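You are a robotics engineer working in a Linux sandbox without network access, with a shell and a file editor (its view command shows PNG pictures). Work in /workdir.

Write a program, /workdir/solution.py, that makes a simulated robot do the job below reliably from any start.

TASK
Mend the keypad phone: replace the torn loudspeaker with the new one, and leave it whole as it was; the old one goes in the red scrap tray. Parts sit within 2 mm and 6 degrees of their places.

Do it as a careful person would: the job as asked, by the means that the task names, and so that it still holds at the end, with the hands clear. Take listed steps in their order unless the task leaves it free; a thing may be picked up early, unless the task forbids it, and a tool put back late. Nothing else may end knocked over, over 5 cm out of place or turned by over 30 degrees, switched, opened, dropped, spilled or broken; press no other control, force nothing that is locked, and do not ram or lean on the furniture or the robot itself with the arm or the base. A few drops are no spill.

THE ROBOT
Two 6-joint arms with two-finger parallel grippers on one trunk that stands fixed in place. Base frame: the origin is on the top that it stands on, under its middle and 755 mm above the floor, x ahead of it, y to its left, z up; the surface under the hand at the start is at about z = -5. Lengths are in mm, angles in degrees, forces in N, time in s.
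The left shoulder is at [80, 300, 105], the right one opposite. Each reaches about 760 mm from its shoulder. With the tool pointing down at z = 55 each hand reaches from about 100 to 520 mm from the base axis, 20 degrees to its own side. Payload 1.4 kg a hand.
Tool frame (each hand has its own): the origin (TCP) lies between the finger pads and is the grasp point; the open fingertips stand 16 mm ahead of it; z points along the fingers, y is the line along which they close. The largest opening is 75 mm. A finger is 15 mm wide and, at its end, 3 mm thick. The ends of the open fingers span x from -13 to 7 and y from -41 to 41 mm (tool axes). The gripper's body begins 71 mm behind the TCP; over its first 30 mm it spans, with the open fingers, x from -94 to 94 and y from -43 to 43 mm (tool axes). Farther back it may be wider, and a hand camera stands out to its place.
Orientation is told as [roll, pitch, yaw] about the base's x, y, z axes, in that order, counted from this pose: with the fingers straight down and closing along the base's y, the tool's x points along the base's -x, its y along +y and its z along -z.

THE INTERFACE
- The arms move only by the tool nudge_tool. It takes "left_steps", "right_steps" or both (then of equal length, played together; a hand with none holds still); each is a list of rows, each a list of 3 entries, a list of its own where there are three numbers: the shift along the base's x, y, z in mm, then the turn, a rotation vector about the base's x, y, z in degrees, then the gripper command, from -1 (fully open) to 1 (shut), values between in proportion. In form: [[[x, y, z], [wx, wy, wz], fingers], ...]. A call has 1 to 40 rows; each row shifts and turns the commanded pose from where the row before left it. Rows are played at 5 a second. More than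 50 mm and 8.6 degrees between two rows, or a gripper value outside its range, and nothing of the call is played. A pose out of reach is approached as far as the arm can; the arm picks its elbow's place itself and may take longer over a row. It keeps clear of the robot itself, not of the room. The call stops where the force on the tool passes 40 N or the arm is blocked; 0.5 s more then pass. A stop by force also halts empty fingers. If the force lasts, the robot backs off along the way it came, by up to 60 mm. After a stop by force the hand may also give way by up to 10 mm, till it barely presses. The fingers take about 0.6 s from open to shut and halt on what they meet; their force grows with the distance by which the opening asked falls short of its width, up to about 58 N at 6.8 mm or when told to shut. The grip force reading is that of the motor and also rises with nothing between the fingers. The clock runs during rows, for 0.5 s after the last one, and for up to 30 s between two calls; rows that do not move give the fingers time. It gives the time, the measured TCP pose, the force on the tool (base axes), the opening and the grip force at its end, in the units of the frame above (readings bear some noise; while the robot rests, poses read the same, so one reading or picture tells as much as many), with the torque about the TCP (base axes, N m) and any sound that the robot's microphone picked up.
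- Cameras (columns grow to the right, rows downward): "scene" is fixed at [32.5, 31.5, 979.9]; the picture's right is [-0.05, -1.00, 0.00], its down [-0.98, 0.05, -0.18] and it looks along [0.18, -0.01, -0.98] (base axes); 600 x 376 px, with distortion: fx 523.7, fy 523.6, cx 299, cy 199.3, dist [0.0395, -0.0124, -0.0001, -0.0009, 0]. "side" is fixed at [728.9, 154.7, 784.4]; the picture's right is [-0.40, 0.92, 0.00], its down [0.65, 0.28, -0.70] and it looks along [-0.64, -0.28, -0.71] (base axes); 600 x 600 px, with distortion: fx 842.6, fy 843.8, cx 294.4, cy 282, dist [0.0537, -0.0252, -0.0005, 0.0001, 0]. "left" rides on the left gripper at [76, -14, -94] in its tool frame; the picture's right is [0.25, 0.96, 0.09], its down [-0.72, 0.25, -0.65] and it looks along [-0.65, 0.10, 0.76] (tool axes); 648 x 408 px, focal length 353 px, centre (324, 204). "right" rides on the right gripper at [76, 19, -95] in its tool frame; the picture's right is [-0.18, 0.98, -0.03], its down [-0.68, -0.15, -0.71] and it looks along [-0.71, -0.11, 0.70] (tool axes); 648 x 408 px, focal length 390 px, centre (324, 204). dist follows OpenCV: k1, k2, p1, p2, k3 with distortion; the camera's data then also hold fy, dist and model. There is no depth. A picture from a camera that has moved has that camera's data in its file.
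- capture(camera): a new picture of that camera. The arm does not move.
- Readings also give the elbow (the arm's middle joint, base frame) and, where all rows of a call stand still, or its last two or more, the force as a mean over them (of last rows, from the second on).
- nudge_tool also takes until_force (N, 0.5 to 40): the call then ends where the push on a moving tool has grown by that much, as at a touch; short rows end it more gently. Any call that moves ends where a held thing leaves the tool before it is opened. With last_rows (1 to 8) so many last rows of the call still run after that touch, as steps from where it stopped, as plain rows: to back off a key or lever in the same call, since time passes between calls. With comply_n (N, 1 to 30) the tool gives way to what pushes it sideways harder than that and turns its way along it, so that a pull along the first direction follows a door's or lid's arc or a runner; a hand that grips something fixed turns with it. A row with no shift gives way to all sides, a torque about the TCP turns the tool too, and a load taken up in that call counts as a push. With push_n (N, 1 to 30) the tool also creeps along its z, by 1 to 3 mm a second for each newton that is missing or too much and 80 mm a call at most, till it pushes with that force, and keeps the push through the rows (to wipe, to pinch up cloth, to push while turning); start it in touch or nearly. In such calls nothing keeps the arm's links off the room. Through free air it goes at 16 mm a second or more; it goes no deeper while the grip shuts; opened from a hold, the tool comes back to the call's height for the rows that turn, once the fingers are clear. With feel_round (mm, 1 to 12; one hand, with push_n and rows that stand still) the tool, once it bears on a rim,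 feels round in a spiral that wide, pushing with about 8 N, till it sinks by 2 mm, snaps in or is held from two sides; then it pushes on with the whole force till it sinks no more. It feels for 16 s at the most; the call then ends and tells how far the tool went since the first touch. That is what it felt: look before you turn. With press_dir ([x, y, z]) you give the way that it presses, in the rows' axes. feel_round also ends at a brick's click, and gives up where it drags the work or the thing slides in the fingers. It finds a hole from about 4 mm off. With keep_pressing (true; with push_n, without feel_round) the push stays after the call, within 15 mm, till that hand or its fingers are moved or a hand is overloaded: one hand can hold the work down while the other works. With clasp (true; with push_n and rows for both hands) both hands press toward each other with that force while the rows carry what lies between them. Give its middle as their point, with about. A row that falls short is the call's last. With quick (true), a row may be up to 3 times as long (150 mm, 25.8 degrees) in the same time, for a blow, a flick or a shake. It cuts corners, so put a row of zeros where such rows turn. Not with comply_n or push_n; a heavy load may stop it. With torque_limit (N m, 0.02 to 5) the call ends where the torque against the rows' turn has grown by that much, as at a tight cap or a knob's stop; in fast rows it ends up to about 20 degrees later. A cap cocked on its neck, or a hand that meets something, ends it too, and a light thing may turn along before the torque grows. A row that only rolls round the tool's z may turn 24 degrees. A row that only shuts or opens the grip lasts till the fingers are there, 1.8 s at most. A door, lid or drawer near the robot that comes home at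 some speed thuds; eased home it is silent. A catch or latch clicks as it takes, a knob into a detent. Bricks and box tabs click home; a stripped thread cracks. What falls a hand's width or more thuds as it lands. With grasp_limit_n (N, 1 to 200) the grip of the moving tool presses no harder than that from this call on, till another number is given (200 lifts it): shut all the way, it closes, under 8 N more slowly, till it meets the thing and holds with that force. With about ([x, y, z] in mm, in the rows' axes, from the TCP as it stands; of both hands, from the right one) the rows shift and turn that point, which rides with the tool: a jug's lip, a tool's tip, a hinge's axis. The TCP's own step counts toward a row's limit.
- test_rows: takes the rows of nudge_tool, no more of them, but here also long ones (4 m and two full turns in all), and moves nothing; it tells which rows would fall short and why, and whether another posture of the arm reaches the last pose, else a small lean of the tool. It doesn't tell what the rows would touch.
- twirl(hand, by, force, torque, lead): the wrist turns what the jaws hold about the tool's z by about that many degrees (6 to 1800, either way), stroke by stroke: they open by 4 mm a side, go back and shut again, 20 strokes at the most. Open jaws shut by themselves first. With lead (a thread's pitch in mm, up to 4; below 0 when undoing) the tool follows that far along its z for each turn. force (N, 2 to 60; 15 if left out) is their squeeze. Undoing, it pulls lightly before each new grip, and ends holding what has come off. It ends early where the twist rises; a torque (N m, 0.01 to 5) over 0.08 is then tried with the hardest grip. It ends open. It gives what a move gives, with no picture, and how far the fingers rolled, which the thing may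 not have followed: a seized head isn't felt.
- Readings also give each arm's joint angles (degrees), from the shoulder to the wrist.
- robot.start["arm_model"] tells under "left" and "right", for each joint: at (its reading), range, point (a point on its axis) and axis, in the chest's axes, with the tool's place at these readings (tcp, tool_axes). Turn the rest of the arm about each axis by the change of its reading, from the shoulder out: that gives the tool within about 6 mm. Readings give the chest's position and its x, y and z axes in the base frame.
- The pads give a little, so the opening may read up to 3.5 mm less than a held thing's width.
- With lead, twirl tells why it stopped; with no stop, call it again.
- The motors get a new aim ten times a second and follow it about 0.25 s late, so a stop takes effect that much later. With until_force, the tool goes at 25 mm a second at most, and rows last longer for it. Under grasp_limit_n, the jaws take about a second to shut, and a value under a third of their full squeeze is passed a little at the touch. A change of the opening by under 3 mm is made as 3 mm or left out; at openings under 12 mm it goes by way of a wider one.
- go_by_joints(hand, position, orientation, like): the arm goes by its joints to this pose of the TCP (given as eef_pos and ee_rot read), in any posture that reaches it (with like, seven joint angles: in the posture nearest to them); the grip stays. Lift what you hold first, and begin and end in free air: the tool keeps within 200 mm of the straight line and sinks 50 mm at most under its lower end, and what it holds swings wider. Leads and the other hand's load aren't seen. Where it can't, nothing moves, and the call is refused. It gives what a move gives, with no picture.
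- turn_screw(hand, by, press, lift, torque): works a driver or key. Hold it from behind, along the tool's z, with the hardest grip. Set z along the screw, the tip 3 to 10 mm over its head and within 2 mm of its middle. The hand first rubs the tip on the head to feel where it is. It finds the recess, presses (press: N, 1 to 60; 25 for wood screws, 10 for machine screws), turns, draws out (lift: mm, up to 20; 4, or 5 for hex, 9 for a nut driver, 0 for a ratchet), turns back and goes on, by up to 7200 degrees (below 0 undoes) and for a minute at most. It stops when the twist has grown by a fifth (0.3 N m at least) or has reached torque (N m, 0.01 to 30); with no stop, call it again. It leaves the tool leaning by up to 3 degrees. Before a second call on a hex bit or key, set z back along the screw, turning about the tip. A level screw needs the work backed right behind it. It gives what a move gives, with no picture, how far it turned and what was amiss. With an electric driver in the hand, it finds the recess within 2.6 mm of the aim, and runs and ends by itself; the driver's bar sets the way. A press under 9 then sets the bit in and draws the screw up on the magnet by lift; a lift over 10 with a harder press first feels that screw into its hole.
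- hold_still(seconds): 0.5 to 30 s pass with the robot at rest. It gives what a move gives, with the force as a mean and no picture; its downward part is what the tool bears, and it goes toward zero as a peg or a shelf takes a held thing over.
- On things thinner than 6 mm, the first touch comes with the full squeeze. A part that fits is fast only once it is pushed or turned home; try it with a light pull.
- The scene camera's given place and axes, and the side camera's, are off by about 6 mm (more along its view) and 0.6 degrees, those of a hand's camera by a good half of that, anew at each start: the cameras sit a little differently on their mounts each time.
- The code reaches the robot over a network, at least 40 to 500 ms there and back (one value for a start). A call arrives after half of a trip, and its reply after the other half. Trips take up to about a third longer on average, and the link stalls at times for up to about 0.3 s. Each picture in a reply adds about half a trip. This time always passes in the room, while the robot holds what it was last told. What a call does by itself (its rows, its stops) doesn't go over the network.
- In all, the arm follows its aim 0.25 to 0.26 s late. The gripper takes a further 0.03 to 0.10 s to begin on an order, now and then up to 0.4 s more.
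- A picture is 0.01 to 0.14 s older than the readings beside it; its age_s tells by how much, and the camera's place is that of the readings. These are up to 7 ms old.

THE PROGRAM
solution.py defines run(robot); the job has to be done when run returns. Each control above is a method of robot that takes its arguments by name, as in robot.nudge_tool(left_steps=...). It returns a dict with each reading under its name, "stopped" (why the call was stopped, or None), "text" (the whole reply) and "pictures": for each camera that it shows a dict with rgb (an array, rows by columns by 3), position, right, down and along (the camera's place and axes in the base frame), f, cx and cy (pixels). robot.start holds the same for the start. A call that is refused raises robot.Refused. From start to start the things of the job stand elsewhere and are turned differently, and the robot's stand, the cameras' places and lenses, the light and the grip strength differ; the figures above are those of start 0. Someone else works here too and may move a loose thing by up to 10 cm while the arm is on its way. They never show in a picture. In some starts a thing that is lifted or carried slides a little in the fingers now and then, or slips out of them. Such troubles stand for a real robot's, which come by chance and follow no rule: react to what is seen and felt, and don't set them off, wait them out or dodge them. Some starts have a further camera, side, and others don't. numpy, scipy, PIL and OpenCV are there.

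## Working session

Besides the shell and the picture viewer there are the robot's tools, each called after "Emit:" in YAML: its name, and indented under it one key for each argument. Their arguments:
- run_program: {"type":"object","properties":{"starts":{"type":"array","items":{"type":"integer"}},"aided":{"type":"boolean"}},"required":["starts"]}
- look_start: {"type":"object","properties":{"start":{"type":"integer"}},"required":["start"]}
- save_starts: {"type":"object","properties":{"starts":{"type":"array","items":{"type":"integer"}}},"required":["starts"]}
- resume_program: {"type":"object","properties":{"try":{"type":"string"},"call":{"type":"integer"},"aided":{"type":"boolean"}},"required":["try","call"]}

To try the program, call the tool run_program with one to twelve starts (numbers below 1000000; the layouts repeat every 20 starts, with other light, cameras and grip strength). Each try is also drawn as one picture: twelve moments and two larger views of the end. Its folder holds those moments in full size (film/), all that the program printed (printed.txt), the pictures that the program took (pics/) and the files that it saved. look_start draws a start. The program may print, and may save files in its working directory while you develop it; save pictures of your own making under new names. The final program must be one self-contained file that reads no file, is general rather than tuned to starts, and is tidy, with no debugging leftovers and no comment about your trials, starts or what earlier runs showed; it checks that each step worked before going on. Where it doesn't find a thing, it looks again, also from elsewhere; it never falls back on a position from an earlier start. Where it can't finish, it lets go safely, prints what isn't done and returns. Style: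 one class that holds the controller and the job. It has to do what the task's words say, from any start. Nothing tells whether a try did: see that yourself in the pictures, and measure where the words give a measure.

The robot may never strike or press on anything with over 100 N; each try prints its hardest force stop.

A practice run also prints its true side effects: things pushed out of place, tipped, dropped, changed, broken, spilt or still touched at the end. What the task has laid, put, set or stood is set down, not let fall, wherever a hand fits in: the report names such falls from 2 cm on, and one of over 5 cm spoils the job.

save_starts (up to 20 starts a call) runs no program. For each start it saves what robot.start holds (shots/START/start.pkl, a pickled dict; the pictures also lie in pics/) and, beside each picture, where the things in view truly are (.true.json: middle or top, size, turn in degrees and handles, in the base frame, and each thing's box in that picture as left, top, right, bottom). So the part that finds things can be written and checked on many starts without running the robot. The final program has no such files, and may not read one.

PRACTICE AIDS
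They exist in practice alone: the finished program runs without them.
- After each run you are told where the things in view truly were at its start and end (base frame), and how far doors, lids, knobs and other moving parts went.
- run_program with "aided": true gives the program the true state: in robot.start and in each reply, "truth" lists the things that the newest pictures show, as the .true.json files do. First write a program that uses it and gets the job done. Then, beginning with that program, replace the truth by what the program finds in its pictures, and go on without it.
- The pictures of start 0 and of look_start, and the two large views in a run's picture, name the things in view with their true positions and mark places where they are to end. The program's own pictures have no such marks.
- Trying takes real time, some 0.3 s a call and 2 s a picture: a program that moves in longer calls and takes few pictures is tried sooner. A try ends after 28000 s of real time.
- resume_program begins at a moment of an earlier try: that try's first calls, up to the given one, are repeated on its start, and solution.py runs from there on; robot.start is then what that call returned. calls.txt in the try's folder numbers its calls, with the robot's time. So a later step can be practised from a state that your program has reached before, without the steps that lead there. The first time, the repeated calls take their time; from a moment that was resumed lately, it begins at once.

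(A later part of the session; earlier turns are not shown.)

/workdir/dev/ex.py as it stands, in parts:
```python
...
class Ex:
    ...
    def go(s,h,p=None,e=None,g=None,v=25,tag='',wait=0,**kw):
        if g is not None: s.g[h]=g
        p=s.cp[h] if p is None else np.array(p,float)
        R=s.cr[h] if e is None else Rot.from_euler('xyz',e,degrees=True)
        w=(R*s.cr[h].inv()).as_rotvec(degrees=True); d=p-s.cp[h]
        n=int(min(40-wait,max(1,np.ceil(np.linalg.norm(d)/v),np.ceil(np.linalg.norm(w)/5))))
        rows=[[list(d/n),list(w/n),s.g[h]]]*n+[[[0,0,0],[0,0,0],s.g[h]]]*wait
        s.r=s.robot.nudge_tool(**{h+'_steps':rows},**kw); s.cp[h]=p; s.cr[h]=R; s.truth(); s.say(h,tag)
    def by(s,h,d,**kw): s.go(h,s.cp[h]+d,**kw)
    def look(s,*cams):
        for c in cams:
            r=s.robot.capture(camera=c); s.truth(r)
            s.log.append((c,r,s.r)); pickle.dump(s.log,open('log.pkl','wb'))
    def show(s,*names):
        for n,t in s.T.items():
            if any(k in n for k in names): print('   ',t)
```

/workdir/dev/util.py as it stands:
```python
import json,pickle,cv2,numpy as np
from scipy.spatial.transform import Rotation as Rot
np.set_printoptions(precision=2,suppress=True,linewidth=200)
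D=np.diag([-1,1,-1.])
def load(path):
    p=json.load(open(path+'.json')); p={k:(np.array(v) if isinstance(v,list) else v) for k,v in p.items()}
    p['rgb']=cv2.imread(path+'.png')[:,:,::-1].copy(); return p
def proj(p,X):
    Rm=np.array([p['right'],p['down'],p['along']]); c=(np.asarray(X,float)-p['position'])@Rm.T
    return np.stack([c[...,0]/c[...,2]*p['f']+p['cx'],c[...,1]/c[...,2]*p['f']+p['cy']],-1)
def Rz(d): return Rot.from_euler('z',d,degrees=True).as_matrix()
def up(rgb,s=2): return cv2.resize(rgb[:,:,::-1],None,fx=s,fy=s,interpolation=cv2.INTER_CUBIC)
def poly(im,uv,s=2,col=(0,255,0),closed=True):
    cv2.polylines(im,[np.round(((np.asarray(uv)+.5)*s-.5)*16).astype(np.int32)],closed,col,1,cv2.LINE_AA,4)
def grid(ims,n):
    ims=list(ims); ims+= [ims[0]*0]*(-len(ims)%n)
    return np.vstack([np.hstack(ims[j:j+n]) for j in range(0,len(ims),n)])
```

Emit:
run_program:
  starts: [0]
  aided: true

```text
start 0: the program ran to its end; ended at 32 s after 32 calls; force stops 0; side effects: keypad cover is still touched; picture: runs/003_start0/film.png
truly, at the start (base frame, mm): new loudspeaker middle [205.0, -163.0, 11.0], turned -94.0 degrees; phone body middle [257.0, -40.0, 21.0], turned -94.0 degrees; back cover middle [257.0, -40.0, 28.0], turned -94.0 degrees; red scrap tray top [301.0, -170.0, 5.0], turned -94.0 degrees; parcel scale tare button middle [475.0, -275.0, 14.0], slid to -0.0 (shut 0.0, open 2.0); bare phone case middle [332.0, 355.0, 1.0], turned -90.0 degrees; empty yellow-topped sleeve middle [316.0, 244.0, -4.0]; sponge middle [256.0, -308.0, 11.0]; scrap tray middle [301.0, -170.0, 12.0], turned -94.0 degrees; sealer time dial middle [421.0, 482.0, 29.0], turned to -45.0 degrees (shut -45.0, open 45.0); parcel scale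 middle [575.0, -295.0, 4.0], turned -134.0 degrees; bare phone case middle [308.0, 465.0, 1.0], turned -96.0 degrees; curing lamp start key middle [518.0, -89.0, 58.0], slid to -0.0 (shut 0.0, open 2.0); sealer arm middle [579.0, 470.0, 147.0], turned to -20.0 degrees (shut -20.0, open 0.0); heat sealer middle [583.0, 382.0, 52.0], turned -94.0 degrees; print key middle [563.0, 93.0, 78.0], slid to -0.0 (shut 0.0, open 2.0)
truly, at the end (base frame, mm): new loudspeaker middle [205.0, -163.0, 11.0], turned -94.0 degrees; phone body middle [259.0, 158.0, 110.0], turned -95.0 degrees; back cover middle [259.0, 158.0, 118.0], turned -95.0 degrees; red scrap tray top [301.0, -170.0, 5.0], turned -94.0 degrees; repair board middle [296.0, -43.0, 7.0], turned -94.0 degrees; scrap tray middle [301.0, -170.0, 12.0], turned -94.0 degrees; empty yellow-topped sleeve middle [316.0, 244.0, -4.0]; bare phone case middle [332.0, 355.0, 1.0], turned -90.0 degrees; curing lamp start key middle [518.0, -89.0, 58.0], slid to -0.0 (shut 0.0, open 2.0); sponge middle [256.0, -308.0, 11.0]; curing lamp drawer middle [550.0, -59.0, 8.0], slid to 0.0 (shut 0.0, open 175.0); print key middle [563.0, 93.0, 78.0], slid to -0.0 (shut 0.0, open 2.0); parcel scale tare button middle [475.0, -275.0, 14.0], slid to -0.0 (shut 0.0, open 2.0); curing lamp middle [585.0, -62.0, 26.0], turned -94.0 degrees; bare phone case middle [308.0, 465.0, 1.0], turned -96.0 degrees; label printer middle [584.0, 119.0, 36.0], turned -94.0 degrees
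truly, parts that move: parcel scale tare button slides from 0 (shut) to 2 (open) mm: -0 at the start, -0 to -0 on the way, -0 at the end; sealer time dial turns from -45 (shut) to 45 (open) degrees: -45 at the start, -45 to -45 on the way, -45 at the end; curing lamp start key slides from 0 (shut) to 2 (open) mm: -0 at the start, -0 to -0 on the way, -0 at the end; sealer arm turns from -20 (shut) to 0 (open) degrees: -20 at the start, -20 to -20 on the way, -20 at the end; print key slides from 0 (shut) to 2 (open) mm: -0 at the start, -0 to -0 on the way, -0 at the end; curing lamp drawer slides from 0 (shut) to 175 (open) mm: 0 at the start, 0 to 0 on the way, 0 at the end
0], 'yaw': -95.0, 'tilt': 0, 'foot_top_z': [24.0, 38.0]}
 t 16.2 cmd [257. -40.  59.] at [256.7, -39.5, 52.1] [0.6, 0.2, -4.2] F [-0.3, 1.4, -1.8] gap 49.9 28.1 None []
    {'name': 'back cover', 'centre': [257.0, -40.0, 32.0], 'size': [50.0, 116.0, 14.0], 'yaw': -95.0, 'tilt': 0, 'foot_top_z': [26.0, 39.0]}
 t 17.4 cmd [257. -40.  62.] at [256.7, -40.2, 55.8] [0.5, 0.2, -4.2] F [0.1, 0.6, -1.9] gap 49.9 28.3 None []
    {'name': 'back cover', 'centre': [257.0, -41.0, 36.0], 'size': [50.0, 116.0, 14.0], 'yaw': -95.0, 'tilt': 0, 'foot_top_z': [29.0, 43.0]}
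 t 18.5 cmd [257. -40.  65.] at [257.0, -39.7, 58.1] [0.6, 0.3, -4.2] F [0.1, 1.6, -2.1] gap 49.9 28.0 None []
    {'name': 'back cover', 'centre': [257.0, -41.0, 38.0], 'size': [50.0, 116.0, 14.0], 'yaw': -95.0, 'tilt': 0, 'foot_top_z': [32.0, 45.0]}
 t 19.7 cmd [257. -40.  68.] at [257.9, -40.9, 63.1] [0.5, 0.2, -4.2] F [-0.6, 1.3, -2.1] gap 49.9 27.7 None []
    {'name': 'back cover', 'centre': [258.0, -42.0, 43.0], 'size': [50.0, 116.0, 14.0], 'yaw': -95.0, 'tilt': 0, 'foot_top_z': [37.0, 50.0]}
 t 21.3 cmd [257. -40. 108.] at [258.2, -38.8, 99.7] [0.7, 0.3, -4.1] F [-2.7, 3.9, -3.9] gap 49.9 28.1 None []
 t 24.8 cmd [257. 160. 138.] at [258.6, 159.7, 135.3] [0.5, -0.1, -4.1] F [2.6, -1.6, 1.2] gap 49.9 28.6 None []
    {'name': 'new loudspeaker', 'centre': [205.0, -163.0, 11.0], 'size': [22.0, 22.0, 7.0], 'yaw': -94.0, 'tilt': 0, 'foot_top_z': [8.0, 15.0]}
    {'name': 'phone body', 'centre': [259.0, 158.0, 110.0], 'size': [50.0, 116.0, 14.0], 'yaw': -95.0, 'tilt': 1, 'foot_top_z': [103.0, 118.0]}
    {'name': 'back cover', 'centre': [259.0, 158.0, 118.0], 'size': [50.0, 116.0, 14.0], 'yaw': -95.0, 'tilt': 1, 'foot_top_z': [110.0, 125.0]}
 t 28.2 cmd [207. -40.  98.] at [206.1, -41.2, 96.7] [0.1, 0.4, -3.8] F [-2.6, -3.4, -1.5] gap 74.9 0.1 None []
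 t 29.3 cmd [237. -40.  68.] at [234.2, -37.9, 71.6] [0.6, 0.1, -4.0] F [-0.1, 1.3, 2.2] gap 74.9 0.1 None []
 t 31.4 cmd [267. -40.  68.] at [265.4, -41.8, 67.0] [0.2, 28.7, -3.8] F [-2.8, -1.0, -0.8] gap 74.9 0.0 None []
['new loudspeaker', 'phone body', 'back cover', 'red scrap tray', 'parcel scale tare button', 'bare phone case', 'empty yellow-topped sleeve', 'sponge', 'scrap tray', 'sealer time dial', 'parcel scale', 'curing lamp start key', 'sealer arm', 'heat sealer', 'print key', 'repair board', 'curing lamp drawer', 'curing lamp', 'curing lamp plug', 'label printer', 'curing lamp cord']
dict_keys(['stopped', 'text', 'taken', 'truth', 'pictures'])
```

```bash
cd /workdir; head -14 runs/003_start0/printed.txt; ls runs/003_start0/pics/*.png; cat > dev/mont.py <<'EOF'
import sys,glob,os
from util import *
def main(run,names,s=1.0,n=3,out='a'):
    d=sorted(glob.glob(f'/workdir/runs/{run}*'))[0]
    fs=[]
    for k in names.split(','): fs+=sorted(glob.glob(f'{d}/pics/*{k}*.png'))
    o=[]
    for f in fs:
        im=cv2.imread(f); h,w=im.shape[:2]; k=min(648/w,408/h)*s
        im=cv2.resize(im,None,fx=k,fy=k,interpolation=cv2.INTER_CUBIC); c=np.zeros((int(408*s)+1,int(648*s)+1,3),np.uint8); c[:im.shape[0],:im.shape[1]]=im
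        cv2.putText(c,os.path.basename(f)[:-4],(5,c.shape[0]-8),0,.6,(0,255,255),2); o.append(c)
    cv2.imwrite(f'/workdir/view/{out}.png',grid(o,n))
a=sys.argv
main(a[1],a[2],float(a[3]) if len(a)>3 else 1,int(a[4]) if len(a)>4 else 3,a[5] if len(a)>5 else 'a')
EOF
python3 dev/mont.py 003 002_,004_,006_,009_,028_,030_,032_,024_,019_
```

```text
 t 3.8 cmd [207. -40. 118.] at [206.0, -40.4, 116.7] [-0.3, 0.1, -4.0] F [-3.0, 5.8, -2.4] gap 74.9 0.0 None []
 t 5.0 cmd [257. -40.  78.] at [255.9, -38.7, 79.8] [0.1, 0.3, -3.7] F [-2.5, 3.0, -0.3] gap 74.9 0.1 None []
 t 6.7 cmd [257. -40.  44.] at [256.9, -41.7, 46.0] [-0.3, 0.0, -3.8] F [0.2, -0.7, 1.6] gap 74.9 0.1 None []
 t 9.9 cmd [257. -40.  44.] at [257.1, -39.7, 44.0] [0.2, 0.0, -4.2] F [0.7, -2.0, 0.1] gap 50.3 25.7 None []
 t 11.3 cmd [257. -40.  47.] at [257.2, -39.5, 44.1] [0.2, 0.0, -4.2] F [0.3, 0.7, -1.3] gap 50.3 25.5 None []
    {'name': 'back cover', 'centre': [257.0, -40.0, 28.0], 'size': [50.0, 116.0, 14.0], 'yaw': -94.0, 'tilt': 0, 'foot_top_z': [21.0, 35.0]}
 t 12.5 cmd [257. -40.  50.] at [256.3, -39.6, 44.3] [0.3, 0.0, -4.2] F [-1.6, 2.2, -3.6] gap 50.3 25.8 None []
    {'name': 'back cover', 'centre': [257.0, -40.0, 28.0], 'size': [50.0, 116.0, 14.0], 'yaw': -94.0, 'tilt': 0, 'foot_top_z': [21.0, 35.0]}
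 t 13.6 cmd [257. -40.  53.] at [256.1, -39.1, 44.5] [0.4, 0.1, -4.2] F [-2.4, 3.4, -4.6] gap 50.3 25.8 None []
    {'name': 'back cover', 'centre': [257.0, -40.0, 28.0], 'size': [50.0, 116.0, 14.0], 'yaw': -94.0, 'tilt': 0, 'foot_top_z': [21.0, 35.0]}
 t 15.0 cmd [257. -40.  56.] at [256.0, -39.8, 50.3] [0.6, 0.3, -4.2] F [-5.3, 8.7, -3.8] gap 49.9 28.1 None ['heard: pop']
    {'name': 'back cover', 'centre': [257.0, -40.0, 31.0], 'size': [50.0, 116.0, 14.0], 'yaw': -95.0, 'tilt': 0, 'foot_top_z': [24.0, 38.0]}
 t 16.2 cmd [257. -40.  59.] at [256.7, -39.5, 52.1] [0.6, 0.2, -4.2] F [-0.3, 1.4, -1.8] gap 49.9 28.1 None []
    {'name': 'back cover', 'centre': [257.0, -40.0, 32.0], 'size': [50.0, 116.0, 14.0], 'yaw': -95.0, 'tilt': 0, 'foot_top_z': [26.0, 39.0]}
runs/003_start0/pics/000_left.png
runs/003_start0/pics/000_right.png
runs/003_start0/pics/000_scene.png
runs/003_start0/pics/000_side.png
runs/003_start0/pics/002_left.png
runs/003_start0/pics/005_left.png
runs/003_start0/pics/007_left.png
runs/003_start0/pics/008_side.png
runs/003_start0/pics/010_left.png
runs/003_start0/pics/011_side.png
runs/003_start0/pics/022_left.png
runs/003_start0/pics/023_side.png
runs/003_start0/pics/026_left.png
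runs/003_start0/pics/028_left.png
runs/003_start0/pics/029_side.png
runs/003_start0/pics/030_scene.png
runs/003_start0/pics/032_right.png
runs/003_start0/pics/034_right.png
runs/003_start0/pics/037_right.png
```

View /workdir/view/a.png

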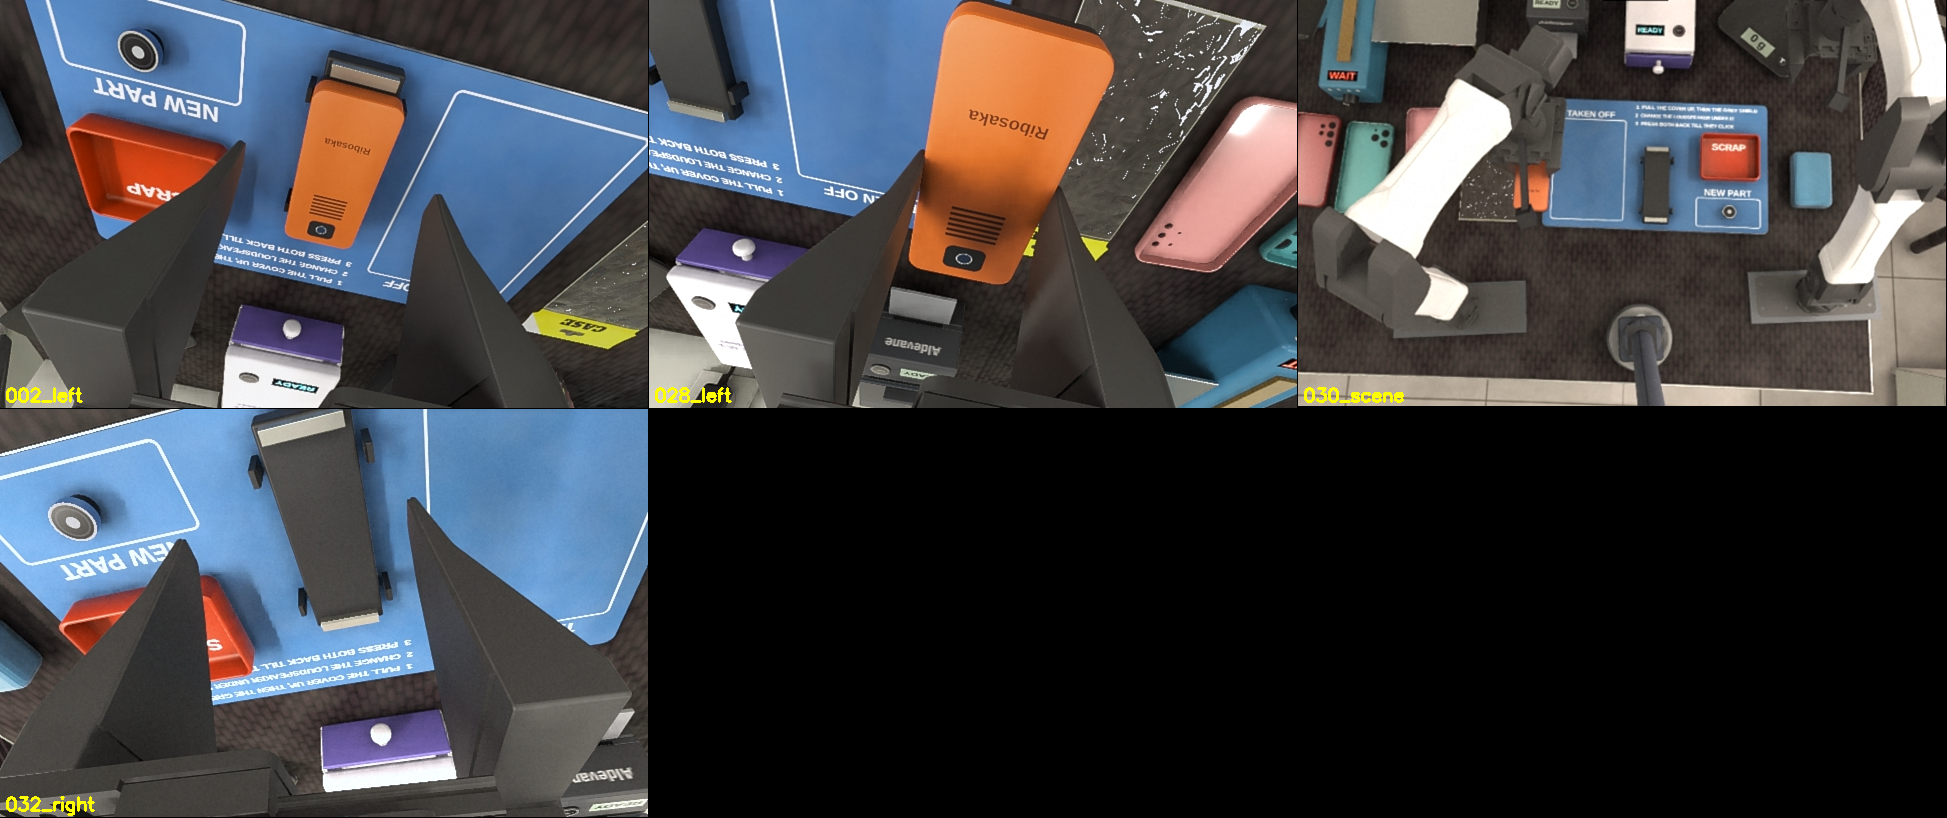

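```bash
cd /workdir; cat > dev/crop.py <<'EOF'
import sys,glob,os
from util import *
# crop.py run scale ncols name:x0,y0,w,h ...
a=sys.argv; o=[]
for k in a[4:]:
    n,b=k.split(':'); x,y,w,h=map(int,b.split(','))
    run=a[1]
    if '/' in n: run,n=n.split('/')
    d=sorted(glob.glob(f'/workdir/runs/{run}*'))[0]
    f=sorted(glob.glob(f'{d}/pics/*{n}*.png'))[0]
    im=cv2.resize(cv2.imread(f)[y:y+h,x:x+w],None,fx=float(a[2]),fy=float(a[2]),interpolation=cv2.INTER_CUBIC)
    im=(255*(im/255.)**.75).astype(np.uint8)
    cv2.putText(im,os.path.basename(f)[:-4],(5,im.shape[0]-8),0,.6,(0,255,255),2); o.append(im)
H=max(i.shape[0] for i in o); W=max(i.shape[1] for i in o)
o=[cv2.copyMakeBorder(i,0,H-i.shape[0],0,W-i.shape[1],0) for i in o]
cv2.imwrite('/workdir/view/a.png',grid(o,int(a[3])))
EOF
python3 dev/crop.py 003 4 3 008:230,370,140,150 011:230,370,140,150 023:230,360,140,150
```

```text
(no output)
```

View /workdir/view/a.png

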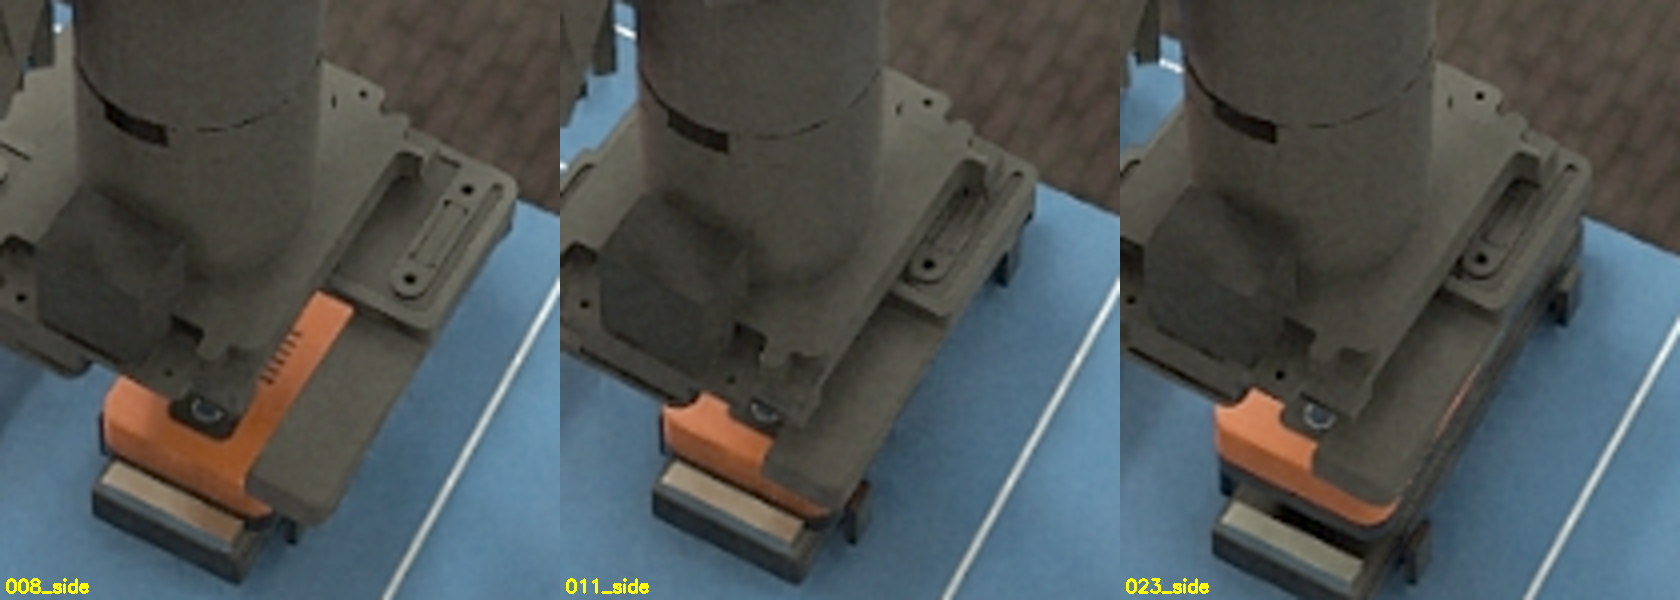

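```bash
cd /workdir; cat > solution.py <<'EOF'
import sys; sys.path.insert(0,'/workdir/dev')
from ex import *
def run(robot):
    e=Ex(robot)
    c=np.array(e.T['back cover']['centre']); yaw=e.T['back cover']['yaw']+90
    h='right'
    e.go(h,c+[0,-90,90],[0,-25,90+yaw]); e.look(h)
    e.go(h,c+[0,-20,45],[0,-25,90+yaw]); e.look(h)
    e.go(h,c+[0,-80,35],[0,-25,90+yaw]); e.look(h)
    h='left'
    e.go(h,c+[0,0,90],[0,0,yaw])
    e.go(h,c+[0,0,40],[0,0,yaw]); e.look('right')
    e.go(h,c+[0,0,21],v=8); e.look('right')
    e.go(h,g=1,grasp_limit_n=30,wait=5); e.look(h,'right')
    for k in range(8):
        e.by(h,[0,0,3],wait=2); e.show('back cover','phone b')
    e.look('right')
EOF
```

```text
(no output)
```

Emit:
run_program:
  starts: [0]
  aided: true

```text
start 0: the program ran to its end; ended at 27 s after 23 calls; force stops 0; side effects: none; picture: runs/004_start0/film.png
truly, at the start (base frame, mm): new loudspeaker middle [205.0, -163.0, 11.0], turned -94.0 degrees; phone body middle [257.0, -40.0, 21.0], turned -94.0 degrees; back cover middle [257.0, -40.0, 28.0], turned -94.0 degrees; red scrap tray top [301.0, -170.0, 5.0], turned -94.0 degrees; parcel scale tare button middle [475.0, -275.0, 14.0], slid to -0.0 (shut 0.0, open 2.0); bare phone case middle [332.0, 355.0, 1.0], turned -90.0 degrees; empty yellow-topped sleeve middle [316.0, 244.0, -4.0]; sponge middle [256.0, -308.0, 11.0]; scrap tray middle [301.0, -170.0, 12.0], turned -94.0 degrees; sealer time dial middle [421.0, 482.0, 29.0], turned to -45.0 degrees (shut -45.0, open 45.0); parcel scale middle [575.0, -295.0, 4.0], turned -134.0 degrees; bare phone case middle [308.0, 465.0, 1.0], turned -96.0 degrees; curing lamp start key middle [518.0, -89.0, 58.0], slid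 to -0.0 (shut 0.0, open 2.0); sealer arm middle [579.0, 470.0, 147.0], turned to -20.0 degrees (shut -20.0, open 0.0); heat sealer middle [583.0, 382.0, 52.0], turned -94.0 degrees; print key middle [563.0, 93.0, 78.0], slid to -0.0 (shut 0.0, open 2.0)
truly, at the end (base frame, mm): new loudspeaker middle [205.0, -163.0, 11.0], turned -94.0 degrees; phone body middle [257.0, -40.0, 21.0], turned -94.0 degrees; back cover middle [257.0, -40.0, 28.0], turned -94.0 degrees; red scrap tray top [301.0, -170.0, 5.0], turned -94.0 degrees; scrap tray middle [301.0, -170.0, 12.0], turned -94.0 degrees; repair board middle [296.0, -43.0, 7.0], turned -94.0 degrees; sponge middle [256.0, -308.0, 11.0]; curing lamp start key middle [518.0, -89.0, 58.0], slid to -0.0 (shut 0.0, open 2.0); parcel scale tare button middle [475.0, -275.0, 14.0], slid to -0.0 (shut 0.0, open 2.0); curing lamp drawer middle [550.0, -59.0, 8.0], slid to 0.0 (shut 0.0, open 175.0); empty yellow-topped sleeve middle [316.0, 244.0, -4.0]; print key middle [563.0, 93.0, 78.0], slid to -0.0 (shut 0.0, open 2.0); curing lamp middle [585.0, -62.0, 26.0], turned -94.0 degrees; parcel scale middle [575.0, -295.0, 4.0], turned -134.0 degrees; label printer middle [584.0, 119.0, 36.0], turned -94.0 degrees; label printer lid middle [633.0, 115.0, 81.0], turned to -0.0 degrees (shut 0.0, open 105.0)
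truly, parts that move: parcel scale tare button slides from 0 (shut) to 2 (open) mm: -0 at the start, -0 to -0 on the way, -0 at the end; sealer time dial turns from -45 (shut) to 45 (open) degrees: -45 at the start, -45 to -45 on the way, -45 at the end; curing lamp start key slides from 0 (shut) to 2 (open) mm: -0 at the start, -0 to -0 on the way, -0 at the end; sealer arm turns from -20 (shut) to 0 (open) degrees: -20 at the start, -20 to -20 on the way, -20 at the end; print key slides from 0 (shut) to 2 (open) mm: -0 at the start, -0 to -0 on the way, -0 at the end; curing lamp drawer slides from 0 (shut) to 175 (open) mm: 0 at the start, 0 to 0 on the way, 0 at the end; label printer lid turns from 0 (shut) to 105 (open) degrees: -0 at the start, -0 to -0 on the way, -0 at the end
ck cover', 'centre': [257.0, -40.0, 28.0], 'size': [50.0, 116.0, 14.0], 'yaw': -94.0, 'tilt': 0, 'foot_top_z': [21.0, 35.0]}
 t 20.6 cmd [257. -40.  58.] at [263.0, -24.2, 123.2] [-0.2, -0.2, -3.6] F [-1.1, 1.6, -1.0] gap 0.0 44.7 None []
    {'name': 'phone body', 'centre': [257.0, -40.0, 21.0], 'size': [50.0, 116.0, 14.0], 'yaw': -94.0, 'tilt': 0, 'foot_top_z': [14.0, 28.0]}
    {'name': 'back cover', 'centre': [257.0, -40.0, 28.0], 'size': [50.0, 116.0, 14.0], 'yaw': -94.0, 'tilt': 0, 'foot_top_z': [21.0, 35.0]}
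 t 21.8 cmd [257. -40.  61.] at [263.3, -24.2, 126.2] [-0.2, -0.2, -3.6] F [-1.1, 2.1, -1.2] gap 0.0 44.3 None []
    {'name': 'phone body', 'centre': [257.0, -40.0, 21.0], 'size': [50.0, 116.0, 14.0], 'yaw': -94.0, 'tilt': 0, 'foot_top_z': [14.0, 28.0]}
    {'name': 'back cover', 'centre': [257.0, -40.0, 28.0], 'size': [50.0, 116.0, 14.0], 'yaw': -94.0, 'tilt': 0, 'foot_top_z': [21.0, 35.0]}
 t 23.1 cmd [257. -40.  64.] at [263.7, -24.7, 130.8] [-0.4, -0.3, -3.6] F [0.3, 1.6, -0.2] gap 0.0 44.6 None []
    {'name': 'phone body', 'centre': [257.0, -40.0, 21.0], 'size': [50.0, 116.0, 14.0], 'yaw': -94.0, 'tilt': 0, 'foot_top_z': [14.0, 28.0]}
    {'name': 'back cover', 'centre': [257.0, -40.0, 28.0], 'size': [50.0, 116.0, 14.0], 'yaw': -94.0, 'tilt': 0, 'foot_top_z': [21.0, 35.0]}
 t 24.2 cmd [257. -40.  67.] at [263.8, -24.0, 133.7] [-0.3, -0.3, -3.6] F [-1.5, 2.6, -1.6] gap 0.0 44.4 None []
    {'name': 'phone body', 'centre': [257.0, -40.0, 21.0], 'size': [50.0, 116.0, 14.0], 'yaw': -94.0, 'tilt': 0, 'foot_top_z': [14.0, 28.0]}
    {'name': 'back cover', 'centre': [257.0, -40.0, 28.0], 'size': [50.0, 116.0, 14.0], 'yaw': -94.0, 'tilt': 0, 'foot_top_z': [21.0, 35.0]}
 t 25.4 cmd [257. -40.  70.] at [264.3, -24.8, 135.6] [-0.3, -0.2, -3.6] F [-1.5, 2.4, -0.7] gap 0.0 44.7 None []
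    {'name': 'phone body', 'centre': [257.0, -40.0, 21.0], 'size': [50.0, 116.0, 14.0], 'yaw': -94.0, 'tilt': 0, 'foot_top_z': [14.0, 28.0]}
    {'name': 'back cover', 'centre': [257.0, -40.0, 28.0], 'size': [50.0, 116.0, 14.0], 'yaw': -94.0, 'tilt': 0, 'foot_top_z': [21.0, 35.0]}
 t 26.6 cmd [257. -40.  73.] at [263.9, -24.5, 137.8] [-0.3, -0.2, -3.6] F [-1.4, 2.3, -1.9] gap 0.0 44.7 None []
    {'name': 'phone body', 'centre': [257.0, -40.0, 21.0], 'size': [50.0, 116.0, 14.0], 'yaw': -94.0, 'tilt': 0, 'foot_top_z': [14.0, 28.0]}
    {'name': 'back cover', 'centre': [257.0, -40.0, 28.0], 'size': [50.0, 116.0, 14.0], 'yaw': -94.0, 'tilt': 0, 'foot_top_z': [21.0, 35.0]}
```

```bash
cd /workdir; head -7 runs/004_start0/printed.txt; ls runs/004_start0/pics/*.png | xargs -n1 basename | tr '\n' ' '; python3 dev/mont.py 004 002_,004_,005_,006_,007_ 1.5 2
```

```text
 t 4.2 cmd [ 257. -130.  118.] at [257.5, -129.8, 117.4] [0.2, -24.7, 85.3] F [2.6, 0.7, 1.7] gap 74.9 0.1 None []
 t 5.7 cmd [257. -60.  73.] at [256.9, -60.1, 73.7] [0.5, -24.9, 85.7] F [-1.9, -2.6, -0.8] gap 74.9 0.1 None []
 t 6.9 cmd [ 257. -120.   63.] at [257.7, -118.1, 61.8] [-0.3, -24.8, 85.9] F [2.6, 3.1, 1.0] gap 74.9 0.1 None []
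 t 10.6 cmd [257. -40. 118.] at [266.8, -6.5, 117.7] [2.7, 0.2, -3.4] F [-0.2, 6.8, -1.7] gap 74.9 0.0 None []
 t 11.3 cmd [257. -40.  68.] at [266.3, -7.0, 117.2] [2.8, 0.2, -3.5] F [3.7, 3.1, 2.3] gap 74.5 0.1 None []
 t 12.2 cmd [257. -40.  49.] at [266.3, -7.2, 117.3] [2.8, 0.3, -3.5] F [2.0, 3.7, 0.7] gap 74.5 0.1 None []
 t 16.9 cmd [257. -40.  49.] at [263.0, -23.4, 113.8] [0.0, 0.0, -3.7] F [-0.9, -0.3, 0.1] gap 0.0 44.5 None []
000_left.png 000_right.png 000_scene.png 000_side.png 002_right.png 005_right.png 007_right.png 011_right.png 013_right.png 016_left.png 017_right.png 027_right.png 
```

View /workdir/view/a.png

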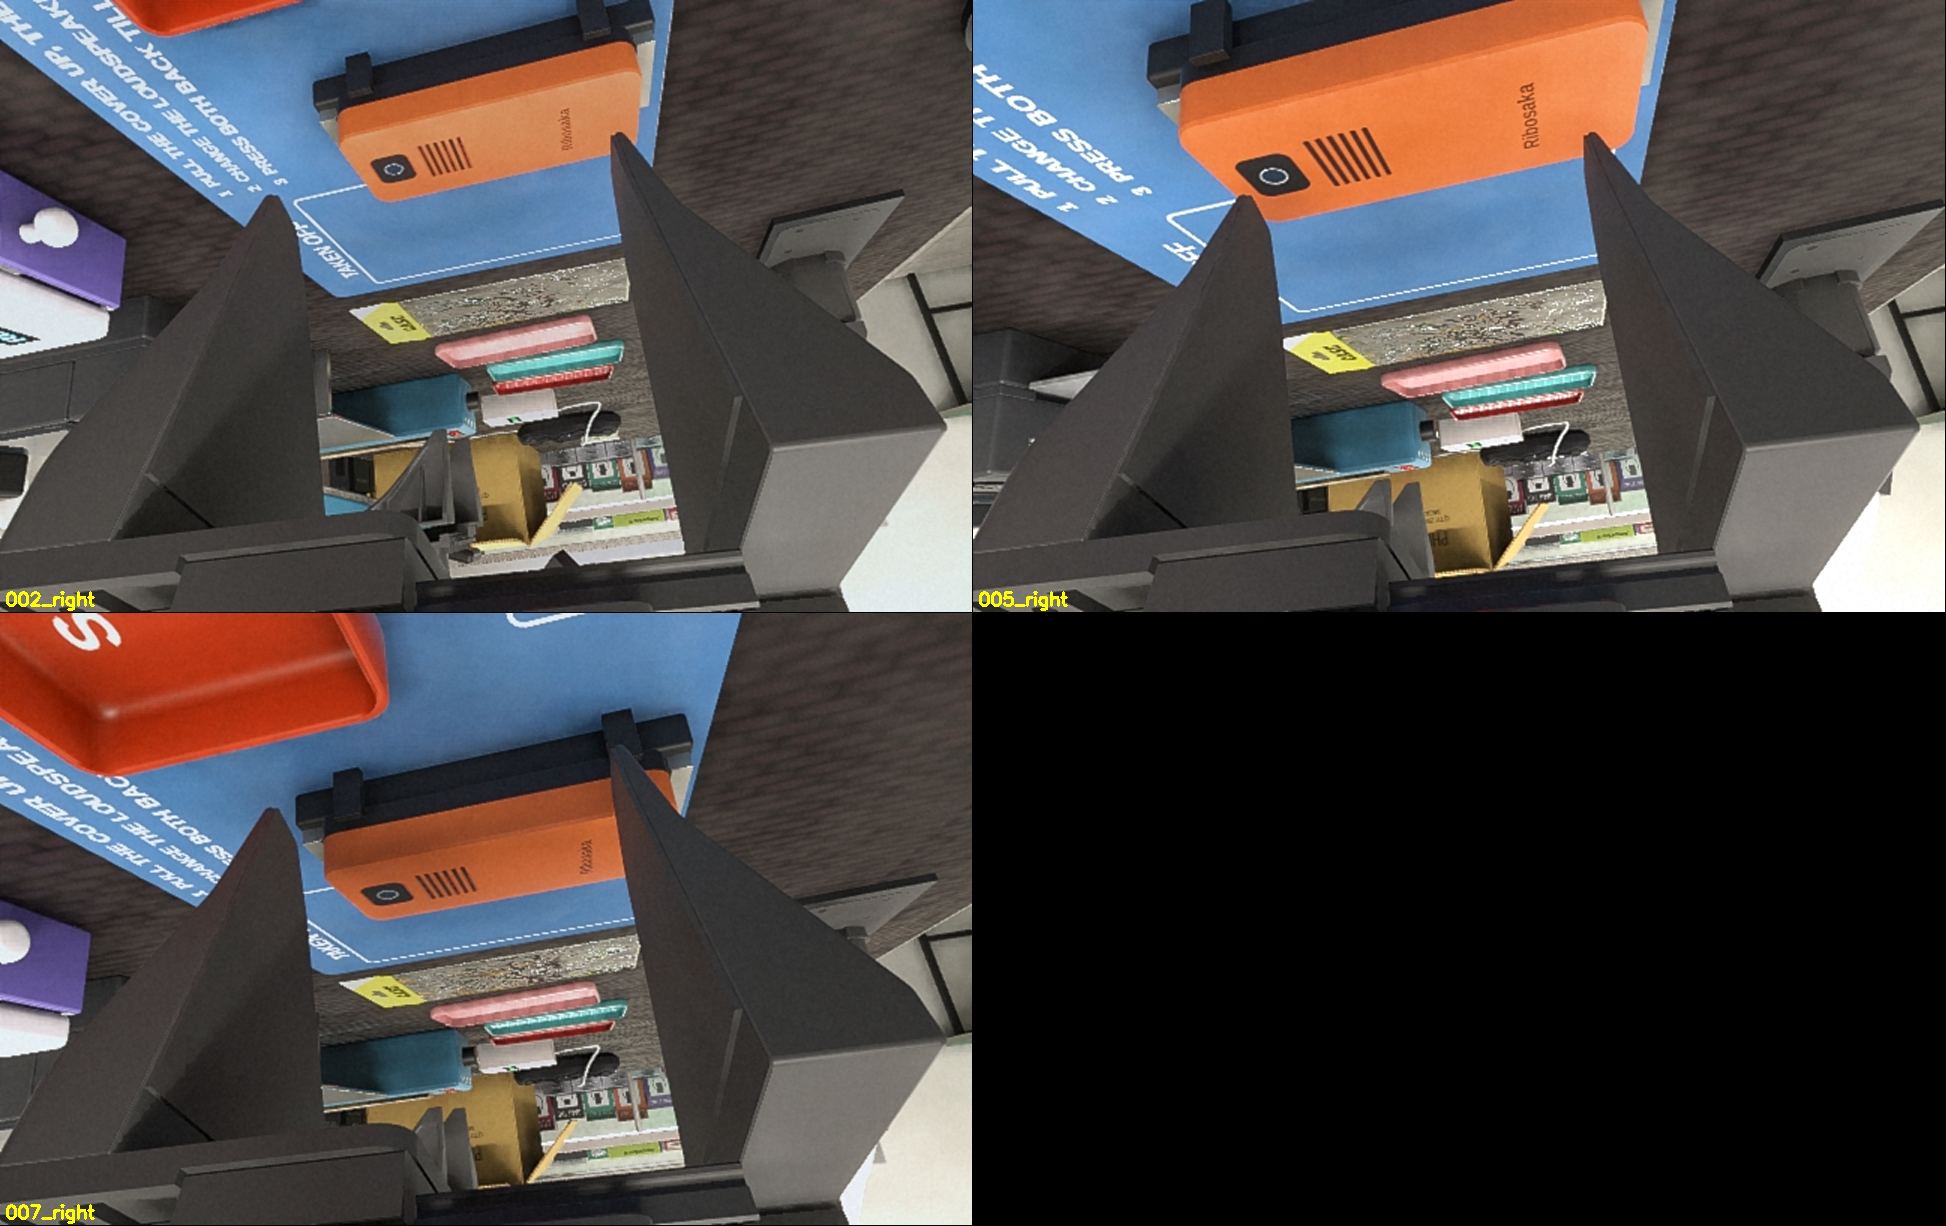

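```bash
cd /workdir; cat > solution.py <<'EOF'
import sys; sys.path.insert(0,'/workdir/dev')
from ex import *
def run(robot):
    e=Ex(robot)
    c=np.array(e.T['back cover']['centre']); yaw=e.T['back cover']['yaw']+90
    h='right'
    e.go(h,c+[0,-140,90],[0,-25,90+yaw])
    e.go(h,c+[0,-140,35],[0,-25,90+yaw])
    h='left'
    e.go(h,c+[0,0,90],[0,0,yaw])
    e.go(h,c+[0,0,40],[0,0,yaw]); e.look('right')
    e.go(h,c+[0,0,19],v=8); e.look('right')
    e.go(h,g=1,grasp_limit_n=30,wait=5); e.look(h,'right')
    for k in range(8):
        e.by(h,[0,0,3],wait=2); print([e.T[n]['centre'] for n in ('back cover','phone body')])
    e.look('right')
    print('\n'*2000)
EOF
```

```text
(no output)
```

Emit:
run_program:
  starts: [0]
  aided: true

```text
start 0: the program ran to its end; ended at 24 s after 19 calls; force stops 0; side effects: keypad cover is still touched; picture: runs/005_start0/film.png
truly, at the start (base frame, mm): new loudspeaker middle [205.0, -163.0, 11.0], turned -94.0 degrees; phone body middle [257.0, -40.0, 21.0], turned -94.0 degrees; back cover middle [257.0, -40.0, 28.0], turned -94.0 degrees; red scrap tray top [301.0, -170.0, 5.0], turned -94.0 degrees; parcel scale tare button middle [475.0, -275.0, 14.0], slid to -0.0 (shut 0.0, open 2.0); bare phone case middle [332.0, 355.0, 1.0], turned -90.0 degrees; empty yellow-topped sleeve middle [316.0, 244.0, -4.0]; sponge middle [256.0, -308.0, 11.0]; scrap tray middle [301.0, -170.0, 12.0], turned -94.0 degrees; sealer time dial middle [421.0, 482.0, 29.0], turned to -45.0 degrees (shut -45.0, open 45.0); parcel scale middle [575.0, -295.0, 4.0], turned -134.0 degrees; bare phone case middle [308.0, 465.0, 1.0], turned -96.0 degrees; curing lamp start key middle [518.0, -89.0, 58.0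], slid to -0.0 (shut 0.0, open 2.0); sealer arm middle [579.0, 470.0, 147.0], turned to -20.0 degrees (shut -20.0, open 0.0); heat sealer middle [583.0, 382.0, 52.0], turned -94.0 degrees; print key middle [563.0, 93.0, 78.0], slid to -0.0 (shut 0.0, open 2.0)
truly, at the end (base frame, mm): new loudspeaker middle [205.0, -163.0, 11.0], turned -94.0 degrees; phone battery middle [232.0, -38.0, 27.0], turned -94.0 degrees; phone body middle [257.0, -40.0, 21.0], turned -94.0 degrees; speaker shield middle [286.0, -42.0, 28.0], turned -94.0 degrees; back cover middle [259.0, -42.0, 48.0], turned -94.0 degrees; red scrap tray top [301.0, -170.0, 5.0], turned -94.0 degrees; repair board middle [296.0, -43.0, 7.0], turned -94.0 degrees; scrap tray middle [301.0, -170.0, 12.0], turned -94.0 degrees; sponge middle [256.0, -308.0, 11.0]; parcel scale tare button middle [475.0, -275.0, 14.0], slid to -0.0 (shut 0.0, open 2.0); curing lamp start key middle [518.0, -89.0, 58.0], slid to -0.0 (shut 0.0, open 2.0); curing lamp drawer middle [550.0, -59.0, 8.0], slid to 0.0 (shut 0.0, open 175.0); empty yellow-topped sleeve middle [316.0, 244.0, -4.0]; curing lamp middle [585.0, -62.0, 26.0], turned -94.0 degrees; print key middle [563.0, 93.0, 78.0], slid to -0.0 (shut 0.0, open 2.0); parcel scale middle [575.0, -295.0, 4.0], turned -134.0 degrees
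truly, parts that move: parcel scale tare button slides from 0 (shut) to 2 (open) mm: -0 at the start, -0 to -0 on the way, -0 at the end; sealer time dial turns from -45 (shut) to 45 (open) degrees: -45 at the start, -45 to -45 on the way, -45 at the end; curing lamp start key slides from 0 (shut) to 2 (open) mm: -0 at the start, -0 to -0 on the way, -0 at the end; sealer arm turns from -20 (shut) to 0 (open) degrees: -20 at the start, -20 to -20 on the way, -20 at the end; print key slides from 0 (shut) to 2 (open) mm: -0 at the start, -0 to -0 on the way, -0 at the end; curing lamp drawer slides from 0 (shut) to 175 (open) mm: 0 at the start, 0 to 0 on the way, 0 at the end; label printer lid turns from 0 (shut) to 105 (open) degrees: -0 at the start, -0 to -0 on the way, -0 at the end
.0], [257.0, -40.0, 21.0]]
 t 21.4 cmd [257. -40.  65.] at [256.3, -40.5, 61.5] [0.6, 0.2, -3.9] F [-0.3, -1.0, -0.7] gap 50.3 26.4 None []
[[258.0, -41.0, 42.0], [257.0, -40.0, 21.0]]
 t 22.6 cmd [257. -40.  68.] at [256.7, -40.7, 64.0] [0.5, 0.2, -3.9] F [0.1, 0.6, -1.4] gap 50.3 26.0 None []
[[258.0, -42.0, 45.0], [257.0, -40.0, 21.0]]
 t 23.8 cmd [257. -40.  71.] at [257.3, -40.9, 67.7] [0.5, 0.1, -3.9] F [-0.6, -0.2, -1.6] gap 50.3 26.1 None []
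[[259.0, -42.0, 48.0], [257.0, -40.0, 21.0]]
```

```bash
cd /workdir; head -23 runs/005_start0/printed.txt; ls runs/005_start0/pics/*.png | xargs -n1 basename | tr '\n' ' '
```

```text
 t 4.2 cmd [ 257. -180.  118.] at [257.1, -179.6, 117.5] [-0.2, -24.7, 85.8] F [-3.1, -2.2, -2.7] gap 74.9 0.1 None []
 t 5.4 cmd [ 257. -180.   63.] at [257.8, -178.4, 65.5] [-0.2, -24.8, 85.9] F [0.3, -0.3, 2.5] gap 74.9 0.0 None []
 t 8.9 cmd [257. -40. 118.] at [255.9, -42.3, 121.4] [-0.2, 0.3, -4.0] F [-5.9, 7.8, -4.3] gap 74.9 0.1 None []
 t 9.9 cmd [257. -40.  68.] at [255.8, -42.6, 68.6] [0.1, 0.6, -4.0] F [3.1, -4.4, 0.9] gap 74.9 0.2 None []
 t 11.2 cmd [257. -40.  47.] at [255.5, -42.8, 50.3] [-0.2, 0.4, -4.0] F [-0.1, -1.5, 1.2] gap 74.9 0.0 None []
 t 14.2 cmd [257. -40.  47.] at [255.4, -39.7, 47.4] [0.5, 0.2, -4.0] F [-1.6, 2.8, -0.9] gap 50.3 26.2 None []
 t 15.6 cmd [257. -40.  50.] at [255.3, -39.5, 47.5] [0.6, 0.2, -4.0] F [-1.4, 2.0, 0.4] gap 50.3 25.8 None []
[[257.0, -40.0, 28.0], [257.0, -40.0, 21.0]]
 t 16.8 cmd [257. -40.  53.] at [255.1, -39.2, 47.7] [0.6, 0.2, -4.0] F [-2.1, 3.0, -3.7] gap 50.3 24.9 None []
[[257.0, -40.0, 28.0], [257.0, -40.0, 21.0]]
 t 17.9 cmd [257. -40.  56.] at [255.3, -38.9, 47.6] [0.7, 0.3, -3.9] F [-3.1, 4.3, -4.1] gap 50.3 26.0 None []
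[[257.0, -40.0, 28.0], [257.0, -40.0, 21.0]]
 t 19.1 cmd [257. -40.  59.] at [256.7, -41.9, 55.9] [0.2, -0.1, -4.0] F [0.6, 0.6, -0.1] gap 50.3 25.7 None ['heard: pop']
[[259.0, -43.0, 37.0], [257.0, -40.0, 21.0]]
 t 20.3 cmd [257. -40.  62.] at [256.4, -40.1, 57.6] [0.5, 0.1, -3.9] F [1.1, -0.2, -2.3] gap 50.3 25.5 None []
[[258.0, -41.0, 38.0], [257.0, -40.0, 21.0]]
 t 21.4 cmd [257. -40.  65.] at [256.3, -40.5, 61.5] [0.6, 0.2, -3.9] F [-0.3, -1.0, -0.7] gap 50.3 26.4 None []
[[258.0, -41.0, 42.0], [257.0, -40.0, 21.0]]
 t 22.6 cmd [257. -40.  68.] at [256.7, -40.7, 64.0] [0.5, 0.2, -3.9] F [0.1, 0.6, -1.4] gap 50.3 26.0 None []
[[258.0, -42.0, 45.0], [257.0, -40.0, 21.0]]
 t 23.8 cmd [257. -40.  71.] at [257.3, -40.9, 67.7] [0.5, 0.1, -3.9] F [-0.6, -0.2, -1.6] gap 50.3 26.1 None []
[[259.0, -42.0, 48.0], [257.0, -40.0, 21.0]]

000_left.png 000_right.png 000_scene.png 000_side.png 006_right.png 009_right.png 011_left.png 012_right.png 023_right.png 
```

```bash
cd /workdir; python3 dev/crop.py 005 4 2 006:200,130,240,140 009:200,130,240,140 012:200,130,240,140 023:200,130,240,140
cat > solution.py <<'EOF'
import sys; sys.path.insert(0,'/workdir/dev')
from ex import *
def run(robot):
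    e=Ex(robot)
    c=np.array([257,-40,28.]); yaw=-4
    h='left'
    e.by(h,[0,0,40],v=10); e.look(h)
    e.by(h,[0,200,30],v=15); e.look('scene')
    e.go(h,e=[-50,0,yaw])
    h='right'
    e.go(h,c+[0,-60,60],[0,-25,90+yaw]); e.look(h)
    e.go(h,c+[0,40,60],[0,-45,90+yaw]); e.look(h)
    e.go(h,c+[20,-20,45],[0,-15,90+yaw]); e.look(h)
    e.go('left',e=[0,0,yaw])
    e.go(h,c+[-50,0,70],[0,0,yaw]); e.look(h)
    e.go(h,c+[10,0,35],[0,0,yaw]); e.look(h)
    e.go(h,c+[30,0,35],[0,30,yaw]); e.look(h)
    e.show('cover','shield','speaker','phone b','batt')
    print('-'*3000)
EOF
```

```text
(no output)
```

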